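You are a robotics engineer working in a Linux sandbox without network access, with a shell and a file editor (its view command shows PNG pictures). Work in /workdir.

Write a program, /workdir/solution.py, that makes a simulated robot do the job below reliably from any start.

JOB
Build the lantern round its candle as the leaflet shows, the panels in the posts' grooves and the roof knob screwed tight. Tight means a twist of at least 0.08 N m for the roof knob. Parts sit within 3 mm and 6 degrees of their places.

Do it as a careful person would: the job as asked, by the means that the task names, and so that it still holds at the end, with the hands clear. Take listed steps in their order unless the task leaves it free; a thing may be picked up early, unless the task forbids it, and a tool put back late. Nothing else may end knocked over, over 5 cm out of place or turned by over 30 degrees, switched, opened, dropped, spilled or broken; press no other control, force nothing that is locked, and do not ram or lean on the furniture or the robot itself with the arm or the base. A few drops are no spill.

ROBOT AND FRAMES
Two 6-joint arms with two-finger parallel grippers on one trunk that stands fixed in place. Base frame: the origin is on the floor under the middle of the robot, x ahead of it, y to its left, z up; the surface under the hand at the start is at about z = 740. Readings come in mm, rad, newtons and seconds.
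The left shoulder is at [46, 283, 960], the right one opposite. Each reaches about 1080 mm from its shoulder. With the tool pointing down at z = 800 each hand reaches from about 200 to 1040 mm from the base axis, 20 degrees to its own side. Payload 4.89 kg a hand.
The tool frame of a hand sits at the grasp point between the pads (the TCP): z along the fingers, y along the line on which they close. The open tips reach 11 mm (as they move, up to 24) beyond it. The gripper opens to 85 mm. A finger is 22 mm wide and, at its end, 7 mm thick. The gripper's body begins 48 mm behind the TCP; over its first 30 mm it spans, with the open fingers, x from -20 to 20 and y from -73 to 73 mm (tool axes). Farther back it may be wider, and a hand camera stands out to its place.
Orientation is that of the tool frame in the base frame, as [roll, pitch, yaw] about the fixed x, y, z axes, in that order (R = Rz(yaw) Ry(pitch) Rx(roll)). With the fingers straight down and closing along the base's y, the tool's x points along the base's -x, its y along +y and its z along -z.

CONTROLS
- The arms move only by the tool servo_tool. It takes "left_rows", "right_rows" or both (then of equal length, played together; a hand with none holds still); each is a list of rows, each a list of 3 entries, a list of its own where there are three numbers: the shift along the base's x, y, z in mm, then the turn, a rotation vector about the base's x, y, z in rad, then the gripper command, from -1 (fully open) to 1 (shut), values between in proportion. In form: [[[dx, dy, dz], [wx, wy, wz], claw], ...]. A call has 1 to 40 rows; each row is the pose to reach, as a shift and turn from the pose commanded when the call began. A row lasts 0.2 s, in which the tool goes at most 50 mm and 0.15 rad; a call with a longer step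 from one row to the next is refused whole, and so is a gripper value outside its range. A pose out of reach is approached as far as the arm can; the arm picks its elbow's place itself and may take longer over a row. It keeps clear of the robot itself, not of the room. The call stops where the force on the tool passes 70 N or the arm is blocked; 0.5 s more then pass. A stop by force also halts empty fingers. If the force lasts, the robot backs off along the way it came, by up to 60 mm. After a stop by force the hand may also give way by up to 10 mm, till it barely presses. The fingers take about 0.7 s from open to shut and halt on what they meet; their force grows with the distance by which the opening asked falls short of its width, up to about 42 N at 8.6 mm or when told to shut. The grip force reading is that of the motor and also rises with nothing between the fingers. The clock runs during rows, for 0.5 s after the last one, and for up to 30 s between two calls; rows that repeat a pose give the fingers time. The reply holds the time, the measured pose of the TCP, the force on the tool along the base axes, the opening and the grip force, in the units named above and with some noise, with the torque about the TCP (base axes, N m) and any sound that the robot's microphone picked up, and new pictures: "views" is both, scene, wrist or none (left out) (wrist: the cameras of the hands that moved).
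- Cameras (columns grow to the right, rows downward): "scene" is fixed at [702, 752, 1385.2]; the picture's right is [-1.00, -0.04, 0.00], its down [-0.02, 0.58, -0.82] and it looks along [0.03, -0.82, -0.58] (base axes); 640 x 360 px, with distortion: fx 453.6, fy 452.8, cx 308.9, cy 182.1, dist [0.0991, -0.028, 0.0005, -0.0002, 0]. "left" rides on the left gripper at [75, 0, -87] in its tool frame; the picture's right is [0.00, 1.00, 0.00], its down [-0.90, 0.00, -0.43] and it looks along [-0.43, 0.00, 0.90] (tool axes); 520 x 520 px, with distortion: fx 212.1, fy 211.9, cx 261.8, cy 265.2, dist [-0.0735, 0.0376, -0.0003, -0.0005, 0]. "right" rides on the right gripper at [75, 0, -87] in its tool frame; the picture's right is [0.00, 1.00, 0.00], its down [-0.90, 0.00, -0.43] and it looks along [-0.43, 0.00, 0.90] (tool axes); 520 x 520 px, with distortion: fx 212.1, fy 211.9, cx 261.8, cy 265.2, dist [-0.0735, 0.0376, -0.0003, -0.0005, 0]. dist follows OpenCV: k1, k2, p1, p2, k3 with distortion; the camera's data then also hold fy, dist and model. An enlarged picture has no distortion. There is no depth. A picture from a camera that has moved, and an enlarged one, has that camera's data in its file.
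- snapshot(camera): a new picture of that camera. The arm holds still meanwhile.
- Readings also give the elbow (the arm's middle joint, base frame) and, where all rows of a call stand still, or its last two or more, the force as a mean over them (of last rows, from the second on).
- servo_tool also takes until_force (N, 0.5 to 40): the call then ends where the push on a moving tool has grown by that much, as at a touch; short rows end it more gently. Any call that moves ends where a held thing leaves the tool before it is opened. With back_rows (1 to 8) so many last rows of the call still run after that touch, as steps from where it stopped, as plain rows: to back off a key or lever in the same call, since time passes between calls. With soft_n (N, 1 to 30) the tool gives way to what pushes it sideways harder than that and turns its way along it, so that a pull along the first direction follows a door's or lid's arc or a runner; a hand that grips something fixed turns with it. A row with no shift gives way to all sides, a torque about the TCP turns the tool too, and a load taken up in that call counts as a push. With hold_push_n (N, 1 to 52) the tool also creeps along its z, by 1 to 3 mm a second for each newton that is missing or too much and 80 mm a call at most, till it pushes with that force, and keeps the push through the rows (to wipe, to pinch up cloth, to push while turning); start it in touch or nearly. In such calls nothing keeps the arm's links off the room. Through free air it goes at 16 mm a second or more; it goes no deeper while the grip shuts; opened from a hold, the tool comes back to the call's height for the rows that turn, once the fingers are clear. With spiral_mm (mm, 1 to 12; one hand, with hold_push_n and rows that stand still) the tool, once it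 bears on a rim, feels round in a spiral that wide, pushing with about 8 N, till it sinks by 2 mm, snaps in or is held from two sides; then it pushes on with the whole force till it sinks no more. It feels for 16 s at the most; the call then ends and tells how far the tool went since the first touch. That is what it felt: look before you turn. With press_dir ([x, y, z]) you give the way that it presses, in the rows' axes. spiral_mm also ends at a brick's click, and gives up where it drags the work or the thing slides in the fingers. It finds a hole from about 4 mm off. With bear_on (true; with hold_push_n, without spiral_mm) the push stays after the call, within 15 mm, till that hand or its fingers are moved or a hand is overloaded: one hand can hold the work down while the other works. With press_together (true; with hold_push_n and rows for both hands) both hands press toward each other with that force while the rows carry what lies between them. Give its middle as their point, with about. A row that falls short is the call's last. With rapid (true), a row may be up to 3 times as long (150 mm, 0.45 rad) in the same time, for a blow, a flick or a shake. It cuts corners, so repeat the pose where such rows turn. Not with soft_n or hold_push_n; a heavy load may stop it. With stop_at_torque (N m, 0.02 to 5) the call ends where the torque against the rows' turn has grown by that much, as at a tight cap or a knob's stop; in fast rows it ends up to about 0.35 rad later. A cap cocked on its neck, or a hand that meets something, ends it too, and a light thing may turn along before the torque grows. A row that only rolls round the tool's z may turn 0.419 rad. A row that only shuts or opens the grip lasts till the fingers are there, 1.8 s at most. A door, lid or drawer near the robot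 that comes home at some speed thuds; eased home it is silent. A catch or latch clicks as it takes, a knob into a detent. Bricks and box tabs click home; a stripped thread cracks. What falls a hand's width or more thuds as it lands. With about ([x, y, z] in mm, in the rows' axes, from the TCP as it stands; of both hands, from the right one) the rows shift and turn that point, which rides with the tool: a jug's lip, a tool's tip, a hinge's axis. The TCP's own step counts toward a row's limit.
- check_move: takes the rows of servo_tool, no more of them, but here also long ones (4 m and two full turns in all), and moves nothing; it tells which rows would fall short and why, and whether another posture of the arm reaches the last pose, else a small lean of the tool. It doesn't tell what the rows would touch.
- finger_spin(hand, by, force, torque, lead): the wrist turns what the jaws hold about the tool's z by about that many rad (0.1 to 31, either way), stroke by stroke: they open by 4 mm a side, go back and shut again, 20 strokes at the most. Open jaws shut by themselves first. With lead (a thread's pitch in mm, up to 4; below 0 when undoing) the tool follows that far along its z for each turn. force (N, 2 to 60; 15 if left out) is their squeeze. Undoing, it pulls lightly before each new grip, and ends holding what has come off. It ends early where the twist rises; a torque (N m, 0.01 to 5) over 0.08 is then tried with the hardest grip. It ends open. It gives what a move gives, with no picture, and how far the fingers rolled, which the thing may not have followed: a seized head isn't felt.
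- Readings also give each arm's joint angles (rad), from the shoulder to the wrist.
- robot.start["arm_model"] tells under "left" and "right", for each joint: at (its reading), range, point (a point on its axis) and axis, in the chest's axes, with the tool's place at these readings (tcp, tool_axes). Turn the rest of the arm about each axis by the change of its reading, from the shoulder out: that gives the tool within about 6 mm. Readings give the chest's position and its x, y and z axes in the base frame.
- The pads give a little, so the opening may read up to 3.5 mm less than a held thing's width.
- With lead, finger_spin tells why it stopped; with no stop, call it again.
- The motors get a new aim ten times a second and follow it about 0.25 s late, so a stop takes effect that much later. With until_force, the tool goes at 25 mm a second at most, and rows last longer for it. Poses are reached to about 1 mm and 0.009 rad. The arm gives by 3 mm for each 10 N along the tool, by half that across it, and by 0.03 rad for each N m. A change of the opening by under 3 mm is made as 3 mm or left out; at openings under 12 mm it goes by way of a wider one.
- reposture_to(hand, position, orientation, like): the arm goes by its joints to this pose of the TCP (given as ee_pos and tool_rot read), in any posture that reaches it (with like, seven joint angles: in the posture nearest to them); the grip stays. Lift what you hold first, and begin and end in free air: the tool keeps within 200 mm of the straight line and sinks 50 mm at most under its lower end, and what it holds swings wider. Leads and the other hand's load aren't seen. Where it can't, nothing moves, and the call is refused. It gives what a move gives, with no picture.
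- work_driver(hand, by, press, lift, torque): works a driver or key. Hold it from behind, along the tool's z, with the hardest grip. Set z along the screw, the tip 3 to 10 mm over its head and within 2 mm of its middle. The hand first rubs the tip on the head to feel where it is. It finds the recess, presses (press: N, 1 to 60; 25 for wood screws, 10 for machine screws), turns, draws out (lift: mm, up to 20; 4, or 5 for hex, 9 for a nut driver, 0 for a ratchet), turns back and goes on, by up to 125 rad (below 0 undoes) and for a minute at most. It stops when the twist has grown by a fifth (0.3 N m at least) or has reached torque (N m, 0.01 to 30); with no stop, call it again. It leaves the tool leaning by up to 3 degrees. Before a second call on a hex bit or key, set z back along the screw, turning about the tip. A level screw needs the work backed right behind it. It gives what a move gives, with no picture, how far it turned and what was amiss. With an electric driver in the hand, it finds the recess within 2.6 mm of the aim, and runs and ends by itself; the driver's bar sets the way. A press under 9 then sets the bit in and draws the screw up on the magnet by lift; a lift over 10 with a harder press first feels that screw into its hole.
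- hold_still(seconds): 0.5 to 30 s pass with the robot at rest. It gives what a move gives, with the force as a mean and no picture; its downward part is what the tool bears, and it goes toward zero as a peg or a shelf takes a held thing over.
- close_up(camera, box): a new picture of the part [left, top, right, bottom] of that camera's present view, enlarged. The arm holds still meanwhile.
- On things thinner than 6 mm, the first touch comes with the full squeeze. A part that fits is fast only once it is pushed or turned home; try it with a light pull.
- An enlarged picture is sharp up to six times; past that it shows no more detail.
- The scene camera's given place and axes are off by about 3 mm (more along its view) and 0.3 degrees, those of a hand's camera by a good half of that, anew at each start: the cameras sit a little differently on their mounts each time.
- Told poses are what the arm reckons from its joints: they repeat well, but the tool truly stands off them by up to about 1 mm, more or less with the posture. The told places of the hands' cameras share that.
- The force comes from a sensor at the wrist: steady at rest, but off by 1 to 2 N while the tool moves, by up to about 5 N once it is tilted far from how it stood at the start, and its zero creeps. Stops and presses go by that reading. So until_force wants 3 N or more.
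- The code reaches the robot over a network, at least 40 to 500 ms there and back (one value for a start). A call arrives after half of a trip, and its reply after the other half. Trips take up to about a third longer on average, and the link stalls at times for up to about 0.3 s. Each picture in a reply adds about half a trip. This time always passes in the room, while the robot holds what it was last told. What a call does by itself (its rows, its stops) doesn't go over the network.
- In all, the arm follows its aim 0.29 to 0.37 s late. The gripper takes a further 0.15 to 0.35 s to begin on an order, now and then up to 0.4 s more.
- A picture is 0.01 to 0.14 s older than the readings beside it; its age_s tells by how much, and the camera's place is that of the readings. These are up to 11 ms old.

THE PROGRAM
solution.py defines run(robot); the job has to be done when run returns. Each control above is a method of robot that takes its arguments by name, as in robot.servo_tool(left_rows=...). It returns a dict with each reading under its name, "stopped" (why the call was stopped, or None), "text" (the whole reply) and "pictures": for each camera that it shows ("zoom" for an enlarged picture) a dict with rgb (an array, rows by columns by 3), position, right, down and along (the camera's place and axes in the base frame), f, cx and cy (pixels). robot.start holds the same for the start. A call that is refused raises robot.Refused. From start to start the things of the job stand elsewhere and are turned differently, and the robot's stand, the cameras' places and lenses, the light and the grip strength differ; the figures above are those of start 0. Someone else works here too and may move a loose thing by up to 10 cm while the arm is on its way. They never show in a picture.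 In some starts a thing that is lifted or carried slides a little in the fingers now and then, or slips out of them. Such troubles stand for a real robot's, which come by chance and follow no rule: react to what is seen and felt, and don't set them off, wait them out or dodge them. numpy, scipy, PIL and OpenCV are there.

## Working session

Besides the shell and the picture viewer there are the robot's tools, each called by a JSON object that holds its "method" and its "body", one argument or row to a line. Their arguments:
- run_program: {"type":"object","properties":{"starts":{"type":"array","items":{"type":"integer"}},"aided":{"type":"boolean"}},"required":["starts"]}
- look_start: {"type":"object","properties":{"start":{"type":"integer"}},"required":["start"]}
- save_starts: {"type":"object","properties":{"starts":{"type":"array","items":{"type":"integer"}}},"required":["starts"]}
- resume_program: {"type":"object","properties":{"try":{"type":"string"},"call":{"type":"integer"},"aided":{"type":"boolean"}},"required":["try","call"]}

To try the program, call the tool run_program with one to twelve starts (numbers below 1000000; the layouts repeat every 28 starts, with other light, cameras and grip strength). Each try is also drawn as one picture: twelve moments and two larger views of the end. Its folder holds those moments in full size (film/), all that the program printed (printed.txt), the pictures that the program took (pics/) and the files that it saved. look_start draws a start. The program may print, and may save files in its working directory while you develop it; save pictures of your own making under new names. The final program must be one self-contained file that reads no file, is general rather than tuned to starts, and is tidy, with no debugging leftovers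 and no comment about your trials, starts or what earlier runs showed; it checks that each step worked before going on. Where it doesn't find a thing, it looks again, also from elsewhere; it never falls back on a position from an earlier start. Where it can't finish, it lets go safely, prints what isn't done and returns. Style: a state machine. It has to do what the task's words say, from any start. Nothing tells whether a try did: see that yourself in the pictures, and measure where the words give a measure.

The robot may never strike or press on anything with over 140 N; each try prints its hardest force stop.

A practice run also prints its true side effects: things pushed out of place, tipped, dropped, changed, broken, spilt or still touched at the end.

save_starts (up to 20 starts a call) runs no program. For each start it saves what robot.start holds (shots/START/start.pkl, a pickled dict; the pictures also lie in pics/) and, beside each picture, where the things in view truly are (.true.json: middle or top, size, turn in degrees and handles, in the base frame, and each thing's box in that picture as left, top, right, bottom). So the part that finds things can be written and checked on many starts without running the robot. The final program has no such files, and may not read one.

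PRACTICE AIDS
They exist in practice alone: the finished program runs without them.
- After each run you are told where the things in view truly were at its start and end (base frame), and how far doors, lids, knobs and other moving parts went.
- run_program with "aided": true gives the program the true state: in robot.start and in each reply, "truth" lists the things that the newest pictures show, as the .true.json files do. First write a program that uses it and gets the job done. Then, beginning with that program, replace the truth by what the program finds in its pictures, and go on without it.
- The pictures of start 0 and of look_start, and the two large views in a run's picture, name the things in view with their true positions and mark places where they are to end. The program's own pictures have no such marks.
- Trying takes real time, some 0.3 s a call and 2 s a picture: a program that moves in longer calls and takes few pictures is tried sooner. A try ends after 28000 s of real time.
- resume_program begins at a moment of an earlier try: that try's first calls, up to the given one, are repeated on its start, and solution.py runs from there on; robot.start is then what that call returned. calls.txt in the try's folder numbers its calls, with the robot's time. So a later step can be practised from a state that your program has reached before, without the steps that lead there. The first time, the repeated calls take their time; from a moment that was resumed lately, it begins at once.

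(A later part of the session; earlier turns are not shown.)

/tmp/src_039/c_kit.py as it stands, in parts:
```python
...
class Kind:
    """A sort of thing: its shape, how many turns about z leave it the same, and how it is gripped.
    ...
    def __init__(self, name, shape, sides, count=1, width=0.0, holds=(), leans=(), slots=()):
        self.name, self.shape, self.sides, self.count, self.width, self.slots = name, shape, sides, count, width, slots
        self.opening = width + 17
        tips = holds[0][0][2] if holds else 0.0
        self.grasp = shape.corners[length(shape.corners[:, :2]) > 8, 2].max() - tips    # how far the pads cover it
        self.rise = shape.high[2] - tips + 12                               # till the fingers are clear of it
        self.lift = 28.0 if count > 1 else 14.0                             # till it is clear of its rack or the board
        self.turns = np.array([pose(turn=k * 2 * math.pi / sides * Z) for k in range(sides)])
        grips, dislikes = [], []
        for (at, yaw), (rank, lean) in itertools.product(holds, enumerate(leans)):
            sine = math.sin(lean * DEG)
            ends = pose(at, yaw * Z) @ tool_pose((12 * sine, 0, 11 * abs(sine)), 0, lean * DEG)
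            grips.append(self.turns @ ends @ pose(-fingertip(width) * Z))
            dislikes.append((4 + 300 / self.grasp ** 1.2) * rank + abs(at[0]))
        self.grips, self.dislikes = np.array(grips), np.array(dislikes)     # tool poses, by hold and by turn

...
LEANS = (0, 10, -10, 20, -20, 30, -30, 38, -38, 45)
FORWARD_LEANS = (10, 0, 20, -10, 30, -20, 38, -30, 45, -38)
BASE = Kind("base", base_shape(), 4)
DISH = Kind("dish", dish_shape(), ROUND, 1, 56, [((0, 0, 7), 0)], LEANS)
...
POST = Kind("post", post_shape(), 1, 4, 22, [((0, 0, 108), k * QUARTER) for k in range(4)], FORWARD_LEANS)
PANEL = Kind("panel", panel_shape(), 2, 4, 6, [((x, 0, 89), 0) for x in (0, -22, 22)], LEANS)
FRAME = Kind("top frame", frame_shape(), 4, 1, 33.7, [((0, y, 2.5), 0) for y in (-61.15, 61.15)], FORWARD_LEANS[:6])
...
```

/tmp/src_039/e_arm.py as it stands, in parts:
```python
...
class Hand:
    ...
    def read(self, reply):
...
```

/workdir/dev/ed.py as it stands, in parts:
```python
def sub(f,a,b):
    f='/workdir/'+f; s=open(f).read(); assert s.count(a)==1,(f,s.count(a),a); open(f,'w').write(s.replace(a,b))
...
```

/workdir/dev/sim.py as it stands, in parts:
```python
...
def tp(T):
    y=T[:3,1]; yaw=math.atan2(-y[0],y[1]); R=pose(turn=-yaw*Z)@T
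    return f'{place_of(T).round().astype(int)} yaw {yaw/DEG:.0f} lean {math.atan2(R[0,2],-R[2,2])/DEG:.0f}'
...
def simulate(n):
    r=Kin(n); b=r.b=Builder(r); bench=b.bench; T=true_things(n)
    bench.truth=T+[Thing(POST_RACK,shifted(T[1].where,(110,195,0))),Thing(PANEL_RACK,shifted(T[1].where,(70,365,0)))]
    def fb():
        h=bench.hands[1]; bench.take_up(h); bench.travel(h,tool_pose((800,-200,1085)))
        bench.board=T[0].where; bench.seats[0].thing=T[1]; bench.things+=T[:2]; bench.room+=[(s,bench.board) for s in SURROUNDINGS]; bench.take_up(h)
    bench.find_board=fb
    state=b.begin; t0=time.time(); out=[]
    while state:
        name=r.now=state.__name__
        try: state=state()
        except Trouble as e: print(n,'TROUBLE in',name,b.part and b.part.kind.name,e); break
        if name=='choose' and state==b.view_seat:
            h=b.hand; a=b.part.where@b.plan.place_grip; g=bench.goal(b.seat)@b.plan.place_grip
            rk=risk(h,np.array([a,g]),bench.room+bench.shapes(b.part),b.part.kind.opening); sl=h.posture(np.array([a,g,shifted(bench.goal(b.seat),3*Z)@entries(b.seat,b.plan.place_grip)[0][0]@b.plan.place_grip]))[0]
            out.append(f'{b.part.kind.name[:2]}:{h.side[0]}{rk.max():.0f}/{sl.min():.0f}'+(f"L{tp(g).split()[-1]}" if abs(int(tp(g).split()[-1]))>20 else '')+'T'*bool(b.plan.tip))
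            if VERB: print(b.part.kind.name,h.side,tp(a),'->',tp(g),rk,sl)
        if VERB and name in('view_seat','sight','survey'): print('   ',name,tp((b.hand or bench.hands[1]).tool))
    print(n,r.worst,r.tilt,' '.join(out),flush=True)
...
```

```bash
cd /workdir/runs; awk '/^=+ panel/{c++} c==1' 037_start143/log.txt | cut -c1-190 | head -90; echo ....; awk '/^=+ panel/{c++} c==1' 039_start155/log.txt | cut -c1-190 | grep -v "^    v.*n4\|n5" | head -100
```

```text
==================== panel left [819.8 357.3 868.5] yaw 90 lean -30 -> [882.   -8.5 894.5] yaw 90 lean -30
[225 t463 r955] view_seat
    v082 lantern 0.88 n3 d[-0.11  0.52  0.  ] r[ 0.   0.  -0.1] at [824.2  -13.69 749.  ] y-0.2 t[0. 0.]
    v082 lantern 0.89 n4 d[-0.09  0.55  0.48] r[ 0.   0.  -0.1] at [824.22 -13.65 749.48] y-0.2 t[0. 0.]
    v082 post 0.97 n3 d[ 0.24 -0.06  0.  ] r[0.  0.  1.5] at [881.69 -72.26 761.  ] y91.0 t[0. 0.]
    v082 post 0.96 n3 d[-0.11 -0.    0.  ] r[0.  0.  0.4] at [882.15  43.95 761.  ] y179.9 t[0. 0.]
[228 t470 r970] sight
    v083 panel 0.93 n3 d[-0.36 -0.47  0.  ] r[0. 0. 0.] at [819.37 350.76 753.  ] y89.8 t[ 0. -0.]
[231 t476 r978] pick
    v085 panel 0.94 n3 d[ 0.02 -0.2   0.  ] r[0. 0. 0.] at [819.39 350.56 753.  ] y89.8 t[ 0. -0.]
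    v086 panel 0.82 n3 d[0.24 0.2  0.  ] r[-0.  0.  0.] at [819.6  350.58 780.92] y90.0 t[0.1 0. ]
    v086 panel 0.90 n3 d[ 0.22 -0.29 -0.  ] r[ 4.3 -0.   0. ] at [819.58 358.05 781.21] y90.0 t[ 0.1 -4.3]
    v086 panel 0.91 n4 d[ 0.24  0.45 11.34] r[ 0.4 -0.   0. ] at [819.6  351.67 781.87] y90.0 t[ 0.1 -0.4]
    v086 panel 0.79 n4 d[ 0.26 -0.71  8.02] r[ 0.8 -0.   0. ] at [819.61 351.28 778.55] y90.0 t[ 0.1 -0.8]
    v086 panel 0.83 n4 d[ 0.25 -0.76  7.89] r[ 1.2 -0.   0. ] at [819.6  351.82 778.43] y90.0 t[ 0.1 -1.2]
[239 t491 r995] bring
    v087 panel 0.80 n3 d[ 0.07 -0.18 -0.  ] r[-0.1  0.  -0. ] at [881.93 -14.81 941.25] y89.6 t[-1.8  1.1]
    v087 panel 0.89 n3 d[0.06 0.03 0.  ] r[-1.1  0.   0. ] at [881.91 -16.46 941.3 ] y89.6 t[-1.8  2.1]
    v087 panel 0.88 n4 d[ 0.1  -0.56  9.55] r[ 1.8 -0.   0. ] at [881.98 -11.81 940.41] y89.6 t[-1.9 -0.7]
    v087 panel 0.88 n4 d[ 0.1  -0.66  9.39] r[ 2.6 -0.  -0. ] at [881.99 -10.38 940.29] y89.6 t[-1.9 -1.6]
    v087 panel 0.88 n4 d[ 0.1  -0.68  9.37] r[ 2.7 -0.  -0. ] at [881.99 -10.2  940.27] y89.6 t[-1.9 -1.7]
    v087 lantern 0.86 n3 d[ 0.17 -0.19  0.  ] r[0.  0.  0.1] at [824.37 -13.93 749.  ] y-0.2 t[0. 0.]
    v087 lantern 0.85 n4 d[ 0.27 -0.25  0.92] r[0. 0. 0.] at [824.46 -13.96 749.92] y-0.2 t[0. 0.]
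[242 t499 r1008] sound
      feel 35.0 free rel [ 58.27  -0.78 127.16] y-0.1 t[-0.   0.3] F[-0.8  0.2  2.3] T[ 0.13 -0.06  0.05]
      feel 22.0 STOP rel [ 58.37  -0.48 122.86] y-0.1 t[-0.   0.3] F[-0.6  0.4  2.7] T[ 0.04 -0.06  0.05]
    v088 panel 0.83 n3 d[-0.03 -0.22 -0.  ] r[-0.1  0.   0. ] at [882.79  43.49 909.62] y89.7 t[-0.2 -0. ]
    v088 panel 0.87 n3 d[-0.03 -0.62  0.  ] r[ 3.1 -0.  -0. ] at [882.83  48.9  909.81] y89.7 t[-0.3 -3.2]
    v088 panel 0.91 n4 d[-0.03  0.05 11.29] r[-0.1  0.  -0. ] at [882.79  43.61 910.51] y89.7 t[-0.2  0.1]
    v088 panel 0.87 n4 d[-0.03 -0.67 10.25] r[ 3.6 -0.  -0. ] at [882.84  49.7  909.71] y89.7 t[-0.3 -3.7]
    v088 panel 0.87 n4 d[-0.03 -0.68 10.23] r[ 3.6 -0.  -0. ] at [882.84  49.78 909.7 ] y89.7 t[-0.3 -3.7]
    v088 panel 0.83 n3 d[-0.03 -0.22 -0.  ] r[-0.1  0.   0. ] at [882.79  43.49 909.62] y89.7 t[-0.2 -0. ]
    v088 panel 0.87 n3 d[-0.03 -0.62  0.  ] r[ 3.1 -0.  -0. ] at [882.83  48.9  909.81] y89.7 t[-0.3 -3.2]
    v088 panel 0.86 n3 d[-0.02 -0.54  0.  ] r[ 2.6 -0.  -0. ] at [882.83  47.98 909.75] y89.7 t[-0.2 -2.6]
    v088 panel 0.87 n3 d[-0.03 -0.66  0.  ] r[ 3.3 -0.  -0. ] at [882.84  49.15 909.82] y89.7 t[-0.3 -3.3]
    v088 panel 0.87 n3 d[-0.03 -0.66  0.  ] r[ 3.3 -0.  -0. ] at [882.84  49.17 909.82] y89.7 t[-0.3 -3.4]
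[247 t511 r1028] enter
      feel 2.6 free rel [ -0.74   0.61 128.9 ] y-0.0 t[ 4.7 -0.2] F[0.2 0.1 1.8] T[ 0.14  0.08 -0.02]
    v089 panel 0.83 n3 d[-0.06 -0.    0.  ] r[-0.  0.  0.] at [881.56 -14.86 908.17] y89.7 t[0.2 4.6]
    v089 panel 0.87 n3 d[-0.07 -0.4   0.  ] r[ 3.5 -0.  -0. ] at [881.59  -8.76 907.86] y89.7 t[0.2 1. ]
    v089 panel 0.89 n4 d[-0.05  0.35 11.38] r[-0.1  0.   0. ] at [881.57 -14.55 909.15] y89.7 t[0.2 4.6]
    v089 panel 0.86 n4 d[-0.07 -0.43 10.4 ] r[ 3.6 -0.  -0. ] at [881.6   -8.63 907.86] y89.7 t[0.2 1. ]
    v089 panel 0.86 n4 d[-0.07 -0.43 10.39] r[ 3.7 -0.  -0. ] at [881.6   -8.53 907.85] y89.7 t[0.2 0.9]
    v089 panel 0.83 n3 d[-0.06 -0.    0.  ] r[-0.  0.  0.] at [881.56 -14.86 908.17] y89.7 t[0.2 4.6]
    v089 panel 0.87 n3 d[-0.07 -0.4   0.  ] r[ 3.5 -0.  -0. ] at [881.59  -8.76 907.86] y89.7 t[0.2 1. ]
    v089 panel 0.87 n3 d[-0.07 -0.28  0.  ] r[ 2.7 -0.   0. ] at [881.59 -10.1  907.89] y89.7 t[0.2 1.9]
    v089 panel 0.86 n3 d[-0.07 -0.43  0.  ] r[ 3.6 -0.  -0. ] at [881.6   -8.6  907.86] y89.7 t[0.2 1. ]
    v089 panel 0.86 n3 d[-0.07 -0.43  0.  ] r[ 3.6 -0.  -0. ] at [881.6   -8.57 907.86] y89.7 t[0.2 0.9]
    v089 lantern 0.86 n3 d[0.28 0.02 0.  ] r[ 0.  0. -0.] at [824.64 -13.9  749.  ] y-0.2 t[0. 0.]
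    v089 lantern 0.86 n4 d[ 0.42 -0.02  1.18] r[ 0.  0. -0.] at [824.79 -13.9  750.18] y-0.2 t[0. 0.]
      feel 0.0 free rel [ -0.01   0.03 128.74] y-0.0 t[ 4.7 -0.2] F[-0.5  0.4  2.1] T[ 0.13 -0.01  0.02]
      feel 9.5 free rel [ -0.8   -0.38 119.64] y-0.0 t[ 4.7 -0.2] F[-0.7  0.5  2.5] T[ 0.12 -0.05  0.06]
    v090 panel 0.79 n3 d[-0.01  0.01  0.  ] r[ 0. -0. -0.] at [882.55 -14.76 898.57] y89.7 t[0.2 4.6]
    v090 panel 0.88 n3 d[-0.01 -0.39  0.  ] r[ 3.5 -0.  -0. ] at [882.59  -8.75 898.26] y89.7 t[0.2 1.1]
    v090 panel 0.89 n4 d[ 0.    0.32 11.28] r[ 0.1 -0.  -0. ] at [882.57 -14.22 899.43] y89.7 t[0.2 4.5]
    v090 panel 0.86 n4 d[-0.01 -0.41 10.42] r[ 3.6 -0.  -0. ] at [882.6   -8.67 898.27] y89.7 t[0.2 1. ]
    v090 panel 0.86 n4 d[-0.   -0.42 10.41] r[ 3.6 -0.   0. ] at [882.6   -8.61 898.27] y89.7 t[0.2 1. ]
    v090 panel 0.79 n3 d[-0.01  0.01  0.  ] r[ 0. -0. -0.] at [882.55 -14.76 898.57] y89.7 t[0.2 4.6]
    v090 panel 0.88 n3 d[-0.01 -0.39  0.  ] r[ 3.5 -0.  -0. ] at [882.59  -8.75 898.26] y89.7 t[0.2 1.1]
    v090 panel 0.85 n3 d[-0.   -0.01  0.  ] r[ 1.7 -0.  -0. ] at [882.58 -11.65 898.37] y89.7 t[0.2 2.9]
    v090 panel 0.88 n3 d[-0.01 -0.42  0.  ] r[ 3.7 -0.  -0. ] at [882.59  -8.55 898.25] y89.7 t[0.2 1. ]
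    v090 panel 0.88 n3 d[-0.01 -0.42  0.  ] r[ 3.7 -0.  -0. ] at [882.59  -8.53 898.25] y89.7 t[0.2 1. ]
    v090 lantern 0.88 n3 d[-0.12  0.02  0.  ] r[ 0.  0. -0.] at [824.52 -13.85 749.  ] y-0.2 t[0. 0.]
    v090 lantern 0.88 n4 d[-0.04  0.02  0.69] r[ 0.   0.  -0.1] at [824.61 -13.83 749.69] y-0.2 t[0. 0.]
    v091 panel 0.77 n3 d[0.03 0.02 0.  ] r[ 0.1 -0.  -0. ] at [882.66 -13.88 900.51] y89.7 t[-0.   4.1]
    v091 panel 0.78 n3 d[ 0.03 -0.03  0.  ] r[ 0.4 -0.   0. ] at [882.66 -13.28 900.46] y89.7 t[-0.   3.7]
    v091 panel 0.78 n4 d[ 0.03 -0.01 10.46] r[ 0.2 -0.  -0. ] at [882.66 -13.61 900.55] y89.7 t[-0.   3.9]
    v091 panel 0.78 n4 d[ 0.04 -0.87  7.91] r[-1.6  0.  -0. ] at [882.65 -17.89 898.3 ] y89.7 t[-0.   5.8]
    v091 panel 0.78 n4 d[ 0.03 -0.03 10.44] r[ 0.4 -0.   0. ] at [882.66 -13.32 900.51] y89.7 t[-0.   3.7]
    v091 panel 0.77 n3 d[0.03 0.02 0.  ] r[ 0.1 -0.  -0. ] at [882.66 -13.88 900.51] y89.7 t[-0.   4.1]
    v091 panel 0.78 n3 d[ 0.03 -0.03  0.  ] r[ 0.4 -0.   0. ] at [882.66 -13.28 900.46] y89.7 t[-0.   3.7]
    v091 panel 0.78 n3 d[ 0.03 -0.01  0.  ] r[ 0.3 -0.  -0. ] at [882.66 -13.49 900.48] y89.7 t[-0.   3.8]
    v091 panel 0.78 n3 d[ 0.03 -0.03  0.  ] r[ 0.5 -0.   0. ] at [882.66 -13.22 900.46] y89.7 t[-0.   3.7]
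    v091 panel 0.78 n3 d[ 0.03 -0.03 -0.  ] r[ 0.5 -0.   0. ] at [882.66 -13.23 900.46] y89.7 t[-0.   3.7]
    v091 lantern 0.91 n3 d[-0.1   0.33  0.  ] r[0.  0.  0.2] at [824.41 -13.68 749.  ] y-0.1 t[0. 0.]
    v091 lantern 0.91 n4 d[0.02 0.39 0.76] r[0.  0.  0.1] at [824.53 -13.6  749.76] y-0.1 t[0. 0.]
      feel 0.6 free rel [ -0.31   0.47 120.64] y-0.1 t[ 4.7 -0.2] F[-1.1 -0.1  2.5] T[ 0.22 -0.08  0.1 ]
      feel 0.2 free rel [ -0.01  -0.33 120.74] y-0.1 t[ 4.7 -0.2] F[-0.9  0.1  2.4] T[ 0.2  -0.06  0.07]
      feel 9.5 STOP rel [ -0.7   -0.5  114.96] y-0.2 t[ 5.1 -0.1] F[-0.3  0.8  2.9] T[0.07 0.   0.02]
    v092 panel 0.79 n3 d[-0.01 -0.02  0.  ] r[ 0.1 -0.   0. ] at [881.8  -13.72 899.25] y89.7 t[-0.   4.4]
    v092 panel 0.80 n3 d[-0.02 -0.06  0.  ] r[ 0.4 -0.   0. ] at [881.8  -13.06 899.2 ] y89.7 t[-0.  4.]
    v092 panel 0.80 n4 d[-0.01 -0.03 10.46] r[ 0.2 -0.   0. ] at [881.8  -13.42 899.28] y89.7 t[-0.   4.2]
    v092 panel 0.81 n4 d[ 0.05 -0.17  8.84] r[-5.2  0.   0. ] at [881.8  -23.41 898.87] y89.7 t[0.  9.6]
    v092 panel 0.81 n4 d[-0.02 -0.05 10.45] r[ 0.4 -0.  -0. ] at [881.8  -13.11 899.25] y89.7 t[-0.  4.]
    v092 panel 0.79 n3 d[-0.01 -0.02  0.  ] r[ 0.1 -0.   0. ] at [881.8  -13.72 899.25] y89.7 t[-0.   4.4]
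    v092 panel 0.80 n3 d[-0.02 -0.06  0.  ] r[ 0.4 -0.   0. ] at [881.8  -13.06 899.2 ] y89.7 t[-0.  4.]
    v092 panel 0.80 n3 d[-0.01 -0.04  0.  ] r[ 0.3 -0.  -0. ] at [881.8  -13.37 899.22] y89.7 t[-0.   4.2]
    v092 panel 0.80 n3 d[-0.02 -0.06  0.  ] r[ 0.5 -0.   0. ] at [881.8  -13.05 899.2 ] y89.7 t[-0.  4.]
    v092 panel 0.80 n3 d[-0.02 -0.06  0.  ] r[ 0.5 -0.  -0. ] at [881.8  -13.04 899.2 ] y89.7 t[-0.  4.]
    v092 lantern 0.90 n3 d[-0.13 -0.18  0.  ] r[ 0.  0. -0.] at [824.28 -13.84 749.  ] y-0.1 t[0. 0.]
....
==================== panel left [821.4 354.8 868.5] yaw 90 lean -30 -> [883.9 -10.  894.5] yaw 90 lean -30
[254 t539 r914] view_seat
    v094 lantern 0.88 n3 d[0.29 0.02 0.  ] r[ 0.   0.  -0.1] at [826.61 -16.14 749.  ] y0.0 t[0. 0.]
    v094 post 0.94 n3 d[ 0.15 -0.03  0.  ] r[0.  0.  0.5] at [884.06 -74.   761.  ] y90.8 t[0. 0.]
    v094 post 0.98 n3 d[0.12 0.38 0.  ] r[0.  0.  0.6] at [884.62  42.09 761.  ] y-179.9 t[0. 0.]
[257 t547 r934] sight
    v095 panel 0.97 n3 d[-0.21  0.04  0.  ] r[0.  0.  0.2] at [821.17 348.68 753.  ] y90.1 t[-0.  0.]
[260 t554 r941] pick
    v097 panel 0.92 n3 d[0.12 0.2  0.  ] r[ 0.  -0.  -0.1] at [821.29 348.88 753.  ] y90.0 t[-0.  0.]
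    v098 panel 0.86 n3 d[0.05 0.33 0.  ] r[-0.1 -0.   0. ] at [821.29 348.67 780.59] y90.0 t[0.  0.2]
    v098 panel 0.96 n3 d[0.05 0.41 0.  ] r[-3. -0.  0.] at [821.29 343.46 780.74] y90.0 t[0.  3.1]
[268 t569 r953] bring
    v099 panel 0.99 n3 d[ 0.03  0.07 -0.  ] r[-0.1  0.  -0. ] at [885.1  -16.11 940.75] y89.6 t[-3.9  2. ]
    v099 lantern 0.82 n3 d[-0.06  0.11  0.  ] r[0.  0.  0.4] at [826.56 -16.4  749.  ] y0.4 t[0. 0.]
[271 t578 r969] sound
      feel 35.0 free rel [ 57.73  -0.09 127.21] y0.1 t[-0.   0.2] F[-0.5 -1.3 -0.5] T[ 0.12 -0.08  0.01]
      feel 22.0 STOP rel [ 58.03   0.3  122.31] y0.2 t[-0.   0.2] F[-0.5 -1.3  0.4] T[ 0.1  -0.09  0.01]
    v100 panel 0.93 n3 d[-0.03 -0.01  0.  ] r[ 0.2  0.  -0. ] at [884.64  42.25 909.37] y90.1 t[-0.2 -0.2]
    v100 panel 0.93 n3 d[-0.03 -0.03  0.  ] r[ 0.4  0.  -0. ] at [884.64  42.68 909.37] y90.1 t[-0.2 -0.5]
    v100 panel 0.93 n3 d[-0.03 -0.01  0.  ] r[ 0.2  0.  -0. ] at [884.64  42.25 909.37] y90.1 t[-0.2 -0.2]
    v100 panel 0.93 n3 d[-0.03 -0.03  0.  ] r[ 0.4  0.  -0. ] at [884.64  42.68 909.37] y90.1 t[-0.2 -0.5]
    v100 panel 0.93 n3 d[-0.03 -0.03  0.  ] r[ 0.4  0.  -0. ] at [884.64  42.58 909.37] y90.1 t[-0.2 -0.4]
[276 t590 r984] enter
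      feel 2.5 free rel [ -1.08   0.19 128.35] y-0.2 t[ 4.6 -0.1] F[-0.7 -1.6 -0.9] T[ 0.13 -0.08  0.  ]
    v101 panel 0.90 n3 d[-0.02 -0.05  0.  ] r[ 0.1 -0.   0. ] at [884.57 -15.73 908.41] y89.9 t[-0.   4.6]
    v101 panel 0.90 n3 d[-0.03 -0.08  0.  ] r[ 0.3 -0.  -0. ] at [884.57 -15.44 908.38] y89.9 t[-0.   4.4]
    v101 panel 0.90 n3 d[-0.02 -0.05  0.  ] r[ 0.1 -0.   0. ] at [884.57 -15.73 908.41] y89.9 t[-0.   4.6]
    v101 panel 0.90 n3 d[-0.03 -0.08  0.  ] r[ 0.3 -0.  -0. ] at [884.57 -15.44 908.38] y89.9 t[-0.   4.4]
    v101 panel 0.90 n3 d[-0.03 -0.08  0.  ] r[ 0.3 -0.  -0. ] at [884.57 -15.51 908.39] y89.9 t[-0.   4.4]
    v101 lantern 0.85 n3 d[ 0.12 -0.33  0.  ] r[ 0.   0.  -0.3] at [826.67 -16.46 749.  ] y0.1 t[0. 0.]
      feel 0.2 free rel [  0.5   -0.02 129.36] y0.1 t[ 4.5 -0.1] F[-0.9 -1.5 -1. ] T[ 0.1  -0.14  0.02]
      feel 9.5 STOP rel [  0.2    0.07 122.96] y0.2 t[4.5 0. ] F[-0.9 -1.6 -0.2] T[ 0.13 -0.13  0.02]
    v102 panel 0.97 n3 d[-0.01 -0.03 -0.  ] r[ 0.1 -0.   0. ] at [884.54 -16.19 907.7 ] y89.9 t[-0.   4.5]
    v102 panel 0.97 n3 d[-0.01 -0.03 -0.  ] r[ 0.1 -0.   0. ] at [884.54 -16.19 907.7 ] y89.9 t[-0.   4.5]
    v102 lantern 0.87 n3 d[ 0.05 -0.26  0.  ] r[ 0.  0. -0.] at [826.72 -16.7  749.  ] y0.1 t[0. 0.]
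      feel 0.0 free rel [  0.45   0.23 128.72] y0.1 t[ 4.4 -0.1] F[-0.6 -1.6 -0.9] T[ 0.13 -0.09  0.  ]
      feel 9.5 STOP rel [  0.15   0.43 123.12] y0.1 t[ 4.4 -0.1] F[-0.5 -1.9 -0.1] T[ 0.19 -0.09  0.  ]
    v103 panel 0.97 n3 d[-0. -0.  0.] r[ 0. -0. -0.] at [884.44 -16.53 907.69] y89.9 t[-0.   4.4]
    v103 panel 0.97 n3 d[-0. -0.  0.] r[ 0. -0. -0.] at [884.44 -16.53 907.69] y89.9 t[-0.   4.4]
    v103 lantern 0.86 n3 d[0.01 0.06 0.  ] r[0. 0. 0.] at [826.73 -16.64 749.  ] y0.1 t[0. 0.]
      feel 9.5 STOP rel [ -0.51  -0.23 123.05] y0.1 t[ 4.4 -0.1] F[-0.7 -1.8  0.2] T[ 0.18 -0.13  0.04]
    v104 panel 0.97 n3 d[ 0.   -0.01  0.  ] r[ 0. -0.  0.] at [884.9  -16.81 907.79] y89.9 t[-0.   4.4]
    v104 panel 0.97 n3 d[ 0.   -0.01  0.  ] r[ 0. -0.  0.] at [884.9  -16.81 907.79] y89.9 t[-0.   4.4]
    v104 lantern 0.86 n3 d[-0.1   0.07  0.  ] r[ 0.  0. -0.] at [826.63 -16.56 749.  ] y0.1 t[0. 0.]
      feel 0.0 free rel [  0.07   0.64 129.16] y0.2 t[4.4 0. ] F[-0.8 -1.6 -1.5] T[ 0.1  -0.11  0.02]
      feel 9.5 STOP rel [  0.27   0.54 123.06] y0.2 t[4.4 0. ] F[-0.6 -1.9 -0.3] T[ 0.16 -0.12  0.01]
    v105 panel 0.97 n3 d[-0. -0.  0.] r[ 0. -0.  0.] at [884.63 -16.69 907.89] y89.9 t[-0.   4.4]
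    v105 panel 0.97 n3 d[-0. -0.  0.] r[ 0. -0.  0.] at [884.63 -16.69 907.89] y89.9 t[-0.   4.4]
    v105 lantern 0.87 n3 d[0.05 0.05 0.  ] r[0. 0. 0.] at [826.68 -16.53 749.  ] y0.1 t[0. 0.]
      feel 0.1 free rel [  0.3    0.88 128.87] y0.1 t[ 4.4 -0.1] F[-0.8 -1.3 -0.9] T[ 0.11 -0.11  0.01]
      feel 9.5 STOP rel [  0.2    1.28 123.27] y0.1 t[ 4.4 -0.1] F[-0.6 -1.5  0.2] T[ 0.17 -0.09  0.01]
    v106 panel 0.90 n3 d[0.   0.01 0.  ] r[ 0. -0. -0.] at [883.89 -16.05 906.98] y89.9 t[-0.   4.4]
    v106 panel 0.89 n3 d[-0.01  0.01 -0.  ] r[ 0.1 -0.  -0. ] at [883.88 -15.98 906.98] y89.9 t[-0.   4.3]
    v106 panel 0.90 n3 d[0.   0.01 0.  ] r[ 0. -0. -0.] at [883.89 -16.05 906.98] y89.9 t[-0.   4.4]
    v106 panel 0.89 n3 d[-0.01  0.01 -0.  ] r[ 0.1 -0.  -0. ] at [883.88 -15.98 906.98] y89.9 t[-0.   4.3]
    v106 panel 0.89 n3 d[-0.    0.01 -0.  ] r[ 0.1 -0.  -0. ] at [883.89 -15.99 906.98] y89.9 t[-0.   4.3]
    v106 lantern 0.87 n3 d[-0.27  0.24  0.  ] r[ 0.  0. -0.] at [826.4  -16.26 749.  ] y0.1 t[0. 0.]
      feel 9.5 STOP rel [ -0.35   0.44 122.82] y0.2 t[4.3 0. ] F[-0.6 -1.7 -0.1] T[ 0.15 -0.1   0.  ]
    v107 panel 0.91 n3 d[-0.01 -0.01 -0.  ] r[ 0. -0.  0.] at [884.02 -16.54 907.68] y89.9 t[-0.   4.4]
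    v107 panel 0.93 n3 d[-0.01 -0.01 -0.  ] r[ 0. -0. -0.] at [884.02 -16.5  907.68] y89.9 t[-0.   4.3]
    v107 panel 0.91 n3 d[-0.01 -0.01 -0.  ] r[ 0. -0.  0.] at [884.02 -16.54 907.68] y89.9 t[-0.   4.4]
    v107 panel 0.93 n3 d[-0.01 -0.01 -0.  ] r[ 0. -0. -0.] at [884.02 -16.5  907.68] y89.9 t[-0.   4.3]
    v107 panel 0.93 n3 d[-0.01 -0.01 -0.  ] r[ 0. -0.  0.] at [884.02 -16.5  907.68] y89.9 t[-0.   4.4]
    v107 lantern 0.87 n3 d[ 0.16 -0.27  0.  ] r[0. 0. 0.] at [826.56 -16.56 749.  ] y0.1 t[0. 0.]
      feel 9.5 STOP rel [  0.25  -0.36 122.99] y0.1 t[ 4.3 -0.1] F[-0.4 -1.5 -0.2] T[ 0.13 -0.08  0.  ]
    v108 panel 0.91 n3 d[ 0.  0. -0.] r[ 0. -0.  0.] at [884.44 -16.97 907.28] y89.9 t[-0.   4.3]
    v108 panel 0.91 n3 d[ 0. -0. -0.] r[ 0. -0.  0.] at [884.44 -16.94 907.28] y89.9 t[-0.   4.3]
    v108 panel 0.91 n3 d[ 0.  0. -0.] r[ 0. -0.  0.] at [884.44 -16.97 907.28] y89.9 t[-0.   4.3]
    v108 panel 0.91 n3 d[ 0. -0. -0.] r[ 0. -0.  0.] at [884.44 -16.94 907.28] y89.9 t[-0.   4.3]
    v108 panel 0.92 n3 d[ 0. -0. -0.] r[ 0. -0. -0.] at [884.44 -16.95 907.28] y89.9 t[-0.   4.3]
    v108 lantern 0.87 n3 d[-0.08 -0.07  0.  ] r[ 0.  0. -0.] at [826.49 -16.6  749.  ] y0.1 t[0. 0.]
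      feel 9.5 STOP rel [ -1.25   0.55 123.08] y0.2 t[4.3 0. ] F[-0.7 -1.6 -0.1] T[ 0.15 -0.1   0.02]
    v109 panel 0.91 n3 d[-0.01 -0.    0.  ] r[ 0. -0.  0.] at [884.06 -16.76 907.58] y89.9 t[-0.   4.3]
    v109 panel 0.91 n3 d[-0.01 -0.    0.  ] r[ 0. -0.  0.] at [884.06 -16.75 907.58] y89.9 t[-0.   4.3]
    v109 panel 0.91 n3 d[-0.01 -0.    0.  ] r[ 0. -0.  0.] at [884.06 -16.76 907.58] y89.9 t[-0.   4.3]
    v109 panel 0.91 n3 d[-0.01 -0.    0.  ] r[ 0. -0.  0.] at [884.06 -16.75 907.58] y89.9 t[-0.   4.3]
    v109 panel 0.91 n3 d[-0.01 -0.    0.  ] r[ 0. -0.  0.] at [884.06 -16.75 907.58] y89.9 t[-0.   4.3]
    v109 lantern 0.86 n3 d[0.04 0.11 0.  ] r[0. 0. 0.] at [826.53 -16.51 749.  ] y0.1 t[0. 0.]
      feel 9.5 STOP rel [  0.76   0.21 122.87] y0.1 t[ 4.3 -0.1] F[-0.5 -1.6  0.1] T[ 0.14 -0.08  0.01]
    v110 panel 0.90 n3 d[0.01 0.   0.  ] r[ 0. -0.  0.] at [884.71 -16.83 907.58] y89.9 t[-0.   4.3]
    v110 panel 0.90 n3 d[0.01 0.   0.  ] r[ 0. -0.  0.] at [884.71 -16.83 907.58] y89.9 t[-0.   4.3]
    v110 panel 0.90 n3 d[0.01 0.   0.  ] r[ 0. -0.  0.] at [884.71 -16.83 907.58] y89.9 t[-0.   4.3]
    v110 panel 0.90 n3 d[0.01 0.   0.  ] r[ 0. -0.  0.] at [884.71 -16.83 907.58] y89.9 t[-0.   4.3]
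    v110 panel 0.90 n3 d[0.01 0.   0.  ] r[ 0. -0. -0.] at [884.71 -16.83 907.58] y89.9 t[-0.   4.3]
    v110 lantern 0.86 n3 d[-0.02 -0.05  0.  ] r[0. 0. 0.] at [826.5  -16.56 749.  ] y0.1 t[0. 0.]
      feel 9.5 STOP rel [ -0.67  -1.12 122.87] y0.1 t[ 4.3 -0.1] F[-0.6 -1.4  0.2] T[ 0.16 -0.09  0.01]
    v111 panel 0.89 n3 d[-0.    0.01 -0.  ] r[-0.  0.  0.] at [884.45 -16.63 907.78] y89.9 t[-0.   4.3]
    v111 panel 0.90 n3 d[0.01 0.01 0.  ] r[-0.  0. -0.] at [884.46 -16.65 907.78] y89.9 t[-0.   4.4]
    v111 panel 0.89 n3 d[-0.    0.01 -0.  ] r[-0.  0.  0.] at [884.45 -16.63 907.78] y89.9 t[-0.   4.3]
    v111 panel 0.90 n3 d[0.01 0.01 0.  ] r[-0.  0. -0.] at [884.46 -16.65 907.78] y89.9 t[-0.   4.4]
    v111 panel 0.90 n3 d[ 0.    0.01 -0.  ] r[-0.  0.  0.] at [884.45 -16.64 907.78] y89.9 t[-0.   4.3]
    v111 lantern 0.87 n3 d[-0.04  0.03  0.  ] r[ 0.  0. -0.] at [826.47 -16.53 749.  ] y0.1 t[0. 0.]
      feel 9.5 STOP rel [  0.32  -1.16 122.57] y0.1 t[ 4.3 -0.1] F[-0.1 -1.1 -0.1] T[ 0.08 -0.05 -0.02]
      feel 1.4 free rel [  0.83  -0.36 122.76] y0.2 t[4.2 0. ] F[-0.5 -1.4  2.4] T[ 0.2  -0.13  0.01]
    v112 panel 0.90 n3 d[-0. -0.  0.] r[-0.  0. -0.] at [884.71 -15.15 901.69] y89.9 t[-0.1  4.2]
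    v112 panel 0.90 n3 d[-0. -0.  0.] r[-0.  0. -0.] at [884.71 -15.16 901.69] y89.9 t[-0.1  4.2]
    v112 panel 0.90 n3 d[-0. -0.  0.] r[-0.  0. -0.] at [884.71 -15.15 901.69] y89.9 t[-0.1  4.2]
    v112 panel 0.90 n3 d[-0. -0.  0.] r[-0.  0. -0.] at [884.71 -15.16 901.69] y89.9 t[-0.1  4.2]
    v112 panel 0.90 n3 d[-0. -0. -0.] r[-0.  0. -0.] at [884.71 -15.16 901.69] y89.9 t[-0.1  4.2]
    v112 lantern 0.86 n3 d[0.11 0.1  0.  ] r[0. 0. 0.] at [826.57 -16.46 749.  ] y0.1 t[0. 0.]
```

```bash
cd /workdir; cat > /tmp/simp.py <<'E'
import re,sys
s=open('/workdir/dev/sim.py').read()
s=s.replace("""out.append(f'{b.part.kind.name[:2]}:""","""b.part.kind is PANEL and out.append(f'{tp(g).split()[-3]}/{tp(g).split()[-1]}/h{b.plan.hold//len(PANEL.grips)*0+round(b.plan.place_grip[0,3])} {b.part.kind.name[:2]}:""")
exec(s)
E
cp /tmp/simp.py dev/simp.py; cd dev; (time python3 simp.py 0 1 2 3 4 5 6 15 > /tmp/a.txt) 2>&1 | grep real; cat /tmp/a.txt
python3 - <<'E'
from ed import *
sub('/workdir/src/c_kit.py',"for x in (0, -22, 22)], LEANS)","for x in (0, -22, 22)], EDGE_LEANS)")
sub('/workdir/src/c_kit.py',"BASE = Kind(","EDGE_LEANS = (0, 10, 20, 30, 38, 45, -10, -20, -30)       # leaning back, the camera cannot see a panel swing\nBASE = Kind(")
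E
python3 simp.py 0 1 2 3 4 5 6 15
```

```text
real	1m41.403s
0 (14, 'bringpost') (15, 'bringpanel') -90/30/h6 pa:l1/18L30 -0/20/h-4 pa:l1/26 -0/10/h2 pa:l1/51 -90/0/h0 pa:l0/33
1 (14, 'bringpost') (15, 'bringpanel') -90/30/h6 pa:l1/17L30 -0/20/h-4 pa:l1/26 -0/10/h2 pa:l1/50 -90/0/h0 pa:l0/32
2 (13, 'bringpost') (15, 'bringpanel') -90/30/h6 pa:l1/17L30 -0/20/h-4 pa:l1/25 -0/10/h2 pa:l1/50 -90/0/h0 pa:l0/32
3 (4, 'enterknob') (5, 'lowerpanel') 90/-30/h6 pa:l1/16L-30 -0/20/h-4 pa:l1/17 -0/10/h2 pa:l1/32 -90/10/h-2 pa:l6/3T
4 (14, 'bringpost') (15, 'bringpanel') -90/30/h6 pa:l1/18L30 -0/20/h-4 pa:l1/26 -0/10/h2 pa:l1/50 -90/0/h0 pa:l0/33
5 (6, 'bringknob') (15, 'bringpanel') -90/10/h2 pa:l1/13 -0/10/h-2 pa:l1/42 -0/0/h0 pa:l1/51 -90/0/h0 pa:l0/86
6 (6, 'bringknob') (15, 'bringpanel') -90/10/h2 pa:l1/13 -0/10/h-2 pa:l1/43 -0/0/h0 pa:l1/51 -90/0/h0 pa:l0/86
15 (4, 'enterknob') (5, 'lowerpanel') 90/-30/h6 pa:l1/16L-30 -0/20/h-4 pa:l1/17 -0/10/h2 pa:l1/32 -90/10/h-2 pa:l6/3T
0 (14, 'bringpost') (15, 'bringpanel') -90/30/h6 pa:l1/18L30 -0/20/h-4 pa:l1/26 -0/10/h2 pa:l1/51 -90/0/h0 pa:l0/33
1 (14, 'bringpost') (15, 'bringpanel') -90/30/h6 pa:l1/17L30 -0/20/h-4 pa:l1/26 -0/10/h2 pa:l1/50 -90/0/h0 pa:l0/32
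2 (13, 'bringpost') (15, 'bringpanel') -90/30/h6 pa:l1/17L30 -0/20/h-4 pa:l1/25 -0/10/h2 pa:l1/50 -90/0/h0 pa:l0/32
3 (4, 'enterknob') (5, 'lowerpanel') 90/-30/h6 pa:l1/16L-30 -0/20/h-4 pa:l1/17 -0/10/h2 pa:l1/32 -90/10/h-2 pa:l6/3T
4 (14, 'bringpost') (15, 'bringpanel') -90/30/h6 pa:l1/18L30 -0/20/h-4 pa:l1/26 -0/10/h2 pa:l1/50 -90/0/h0 pa:l0/33
5 (6, 'bringknob') (15, 'bringpanel') -90/10/h2 pa:l1/13 -0/10/h-2 pa:l1/42 -0/0/h0 pa:l1/51 -90/0/h0 pa:l0/86
6 (6, 'bringknob') (15, 'bringpanel') -90/10/h2 pa:l1/13 -0/10/h-2 pa:l1/43 -0/0/h0 pa:l1/51 -90/0/h0 pa:l0/86
15 (4, 'enterknob') (5, 'lowerpanel') 90/-30/h6 pa:l1/16L-30 -0/20/h-4 pa:l1/17 -0/10/h2 pa:l1/32 -90/10/h-2 pa:l6/3TTraceback (most recent call last):
  File "<stdin>", line 2, in <module>
  File "/workdir/dev/ed.py", line 2, in sub
    f='/workdir/'+f; s=open(f).read(); assert s.count(a)==1,(f,s.count(a),a); open(f,'w').write(s.replace(a,b))
                       ~~~~^^^
FileNotFoundError: [Errno 2] No such file or directory: '/workdir//workdir/src/c_kit.py'
```

```bash
cd /workdir/dev; python3 - <<'E'
from ed import *
sub('src/c_kit.py',"for x in (0, -22, 22)], LEANS)","for x in (0, -22, 22)], EDGE_LEANS)")
sub('src/c_kit.py',"BASE = Kind(","EDGE_LEANS = (0, 10, 20, 30, 38, 45, -10, -20, -30)       # leaning back, the camera cannot see a panel swing\nBASE = Kind(")
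E
python3 simp.py 0 3 5 7 8 > /tmp/b.txt & python3 simp.py 9 10 11 12 15; wait; cat /tmp/b.txt
```

```text
9 (14, 'bringpost') (15, 'bringpanel') -90/30/h6 pa:l1/18L30 -0/20/h-4 pa:l1/26 -0/10/h2 pa:l1/50 -90/0/h0 pa:l0/33
10 (6, 'bringknob') (16, 'bringdish') -90/10/h2 pa:l1/13 -0/10/h-2 pa:l1/42 -0/0/h0 pa:l1/51 -90/0/h0 pa:l0/86
11 (6, 'bringknob') (15, 'bringpanel') -90/10/h2 pa:l1/13 -0/10/h-2 pa:l1/43 -0/0/h0 pa:l1/51 -90/0/h0 pa:l0/86
12 (14, 'bringpost') (15, 'bringpanel') -90/30/h6 pa:l1/17L30 -0/20/h-4 pa:l1/25 -0/10/h2 pa:l1/50 -90/0/h0 pa:l0/32
15 (4, 'enterknob') (23, 'bringpanel') -90/38/h8 pa:l2/9L38 -0/20/h-4 pa:l1/17 -0/10/h2 pa:l1/32 -90/10/h-2 pa:l6/3T
0 (14, 'bringpost') (15, 'bringpanel') -90/30/h6 pa:l1/18L30 -0/20/h-4 pa:l1/26 -0/10/h2 pa:l1/51 -90/0/h0 pa:l0/33
3 (4, 'enterknob') (23, 'bringpanel') -90/38/h8 pa:l2/9L38 -0/20/h-4 pa:l1/17 -0/10/h2 pa:l1/32 -90/10/h-2 pa:l6/3T
5 (6, 'bringknob') (15, 'bringpanel') -90/10/h2 pa:l1/13 -0/10/h-2 pa:l1/42 -0/0/h0 pa:l1/51 -90/0/h0 pa:l0/86
7 (9, 'bringpanel') (5, 'lowerpanel') 90/20/h-4 pa:r1/29 -0/38/h-8 pa:r2/30L38 -0/20/h4 pa:l1/35 -90/20/h-4 pa:l0/33
8 (14, 'bringpost') (15, 'bringpanel') -90/30/h6 pa:l1/17L30 -0/20/h-4 pa:l1/26 -0/10/h2 pa:l1/50 -90/0/h0 pa:l0/32
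```

```bash
cd /workdir/dev; python3 - <<'E'
from ed import *
sub('src/c_kit.py',"for x in (0, -22, 22)], EDGE_LEANS)","for x in (0, -22, 22)], LEANS)")
sub('src/c_kit.py',"EDGE_LEANS = (0, 10, 20, 30, 38, 45, -10, -20, -30)       # leaning back, the camera cannot see a panel swing\n","")
sub('src/c_kit.py',"""            dislikes.append((4 + 300 / self.grasp ** 1.2) * rank + abs(at[0]))
""","""            blind = lean < 0 and width < 10     # leaning back, the camera cannot see how a flat part has swung
            dislikes.append((4 + 300 / self.grasp ** 1.2) * rank + abs(at[0]) + 80 * blind)
""")
E
python3 simp.py 3 7 13 > /tmp/b.txt & python3 simp.py 14 16 15; wait; cat /tmp/b.txt; grep -n "^=.*panel" ../runs/039_start147/log.txt | head -3; grep -h "^=.*panel right" ../runs/03*/log.txt | head -20
```

```text
14 (6, 'bringknob') (15, 'bringpanel') -90/10/h2 pa:l1/13 -0/10/h-2 pa:l1/42 -0/0/h0 pa:l1/51 -90/0/h0 pa:l0/86
16 (14, 'bringpost') (15, 'bringpanel') -90/30/h6 pa:l1/18L30 -0/20/h-4 pa:l1/26 -0/10/h2 pa:l1/51 -90/0/h0 pa:l0/33
15 (4, 'enterknob') (23, 'bringpanel') -90/38/h8 pa:l2/9L38 -0/20/h-4 pa:l1/17 -0/10/h2 pa:l1/32 -90/10/h-2 pa:l6/3T
3 (4, 'enterknob') (23, 'bringpanel') -90/38/h8 pa:l2/9L38 -0/20/h-4 pa:l1/17 -0/10/h2 pa:l1/32 -90/10/h-2 pa:l6/3T
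7 (12, 'bringpost') (5, 'lowerpanel') 90/20/h-4 pa:r1/29 -0/30/h-6 pa:r2/13L30T -0/20/h4 pa:l1/35 -90/20/h-4 pa:l0/33
13 (6, 'bringknob') (15, 'bringpanel') -90/10/h2 pa:l1/13 -0/10/h-2 pa:l1/42 -0/0/h0 pa:l1/51 -90/0/h0 pa:l0/86
449:==================== panel right [769.4 195.2 868.5] yaw 90 lean 20 -> [ 832.8 -170.3  894.5] yaw 90 lean 20
522:==================== panel left [919.6 203.8 868.5] yaw -90 lean 20 -> [ 771.5 -105.9  894.5] yaw 0 lean 20
554:==================== panel left [869.3 203.3 868.5] yaw -90 lean 20 -> [ 771.4 -105.2  894.5] yaw -0 lean 20
==================== panel right [770.2 194.9 868.5] yaw 90 lean 20 -> [ 833.9 -170.1  894.5] yaw 90 lean 20
==================== panel right [820.3 192.2 868.5] yaw 90 lean 30 -> [ 769.2 -223.5  894.5] yaw 0 lean 30
==================== panel right [769.8 194.9 868.5] yaw 90 lean 20 -> [ 832.9 -170.   894.5] yaw 90 lean 20
==================== panel right [819.8 193.1 868.5] yaw 90 lean 30 -> [ 768.7 -223.7  894.5] yaw -0 lean 30
==================== panel right [768.6 194.8 868.5] yaw 90 lean 20 -> [ 832.9 -169.   894.5] yaw 90 lean 20
==================== panel right [818.6 192.7 868.5] yaw 90 lean 30 -> [ 766.9 -223.6  894.5] yaw -0 lean 30
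==================== panel right [769.4 195.2 868.5] yaw 90 lean 20 -> [ 832.8 -170.3  894.5] yaw 90 lean 20
==================== panel right [768.1 202.7 877.2] yaw 90 lean 20 -> [ 768.  -223.6  894.5] yaw -0 lean 30
==================== panel right [768.1 202.3 877.4] yaw 90 lean 20 -> [ 769.8 -221.5  894.5] yaw -0 lean 30
==================== panel right [768.1 190.2 874.1] yaw 90 lean 19 -> [ 773.3 -221.7  893.8] yaw -0 lean 10
==================== panel right [768.2 186.8 871.3] yaw 90 lean 13 -> [ 775.4 -221.6  892.2] yaw -0 lean 0
==================== panel right [768.  204.7 873.9] yaw 90 lean 19 -> [ 769.  -221.4  894.5] yaw -0 lean 30
==================== panel right [767.9 188.3 874.5] yaw 90 lean 30 -> [ 771.4 -221.8  894.5] yaw -0 lean 20
==================== panel right [768.2 201.2 876.9] yaw 90 lean 28 -> [ 768.2 -221.7  893.9] yaw -0 lean 38
==================== panel right [767.5 196.  875.3] yaw 90 lean 17 -> [ 773.6 -221.7  893.8] yaw -0 lean 10
==================== panel right [768.  190.3 874.2] yaw -90 lean -19 -> [ 777.7 -221.6  893.8] yaw -0 lean -10
==================== panel right [768.1 188.1 874.7] yaw 90 lean 29 -> [ 770.8 -221.1  894.5] yaw -0 lean 20
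==================== panel right [769.7 181.8 874. ] yaw 90 lean 29 -> [ 771.4 -221.5  894.5] yaw -0 lean 20
==================== panel right [768.1 190.2 874. ] yaw -90 lean -20 -> [ 777.5 -221.6  893.8] yaw -0 lean -10
```

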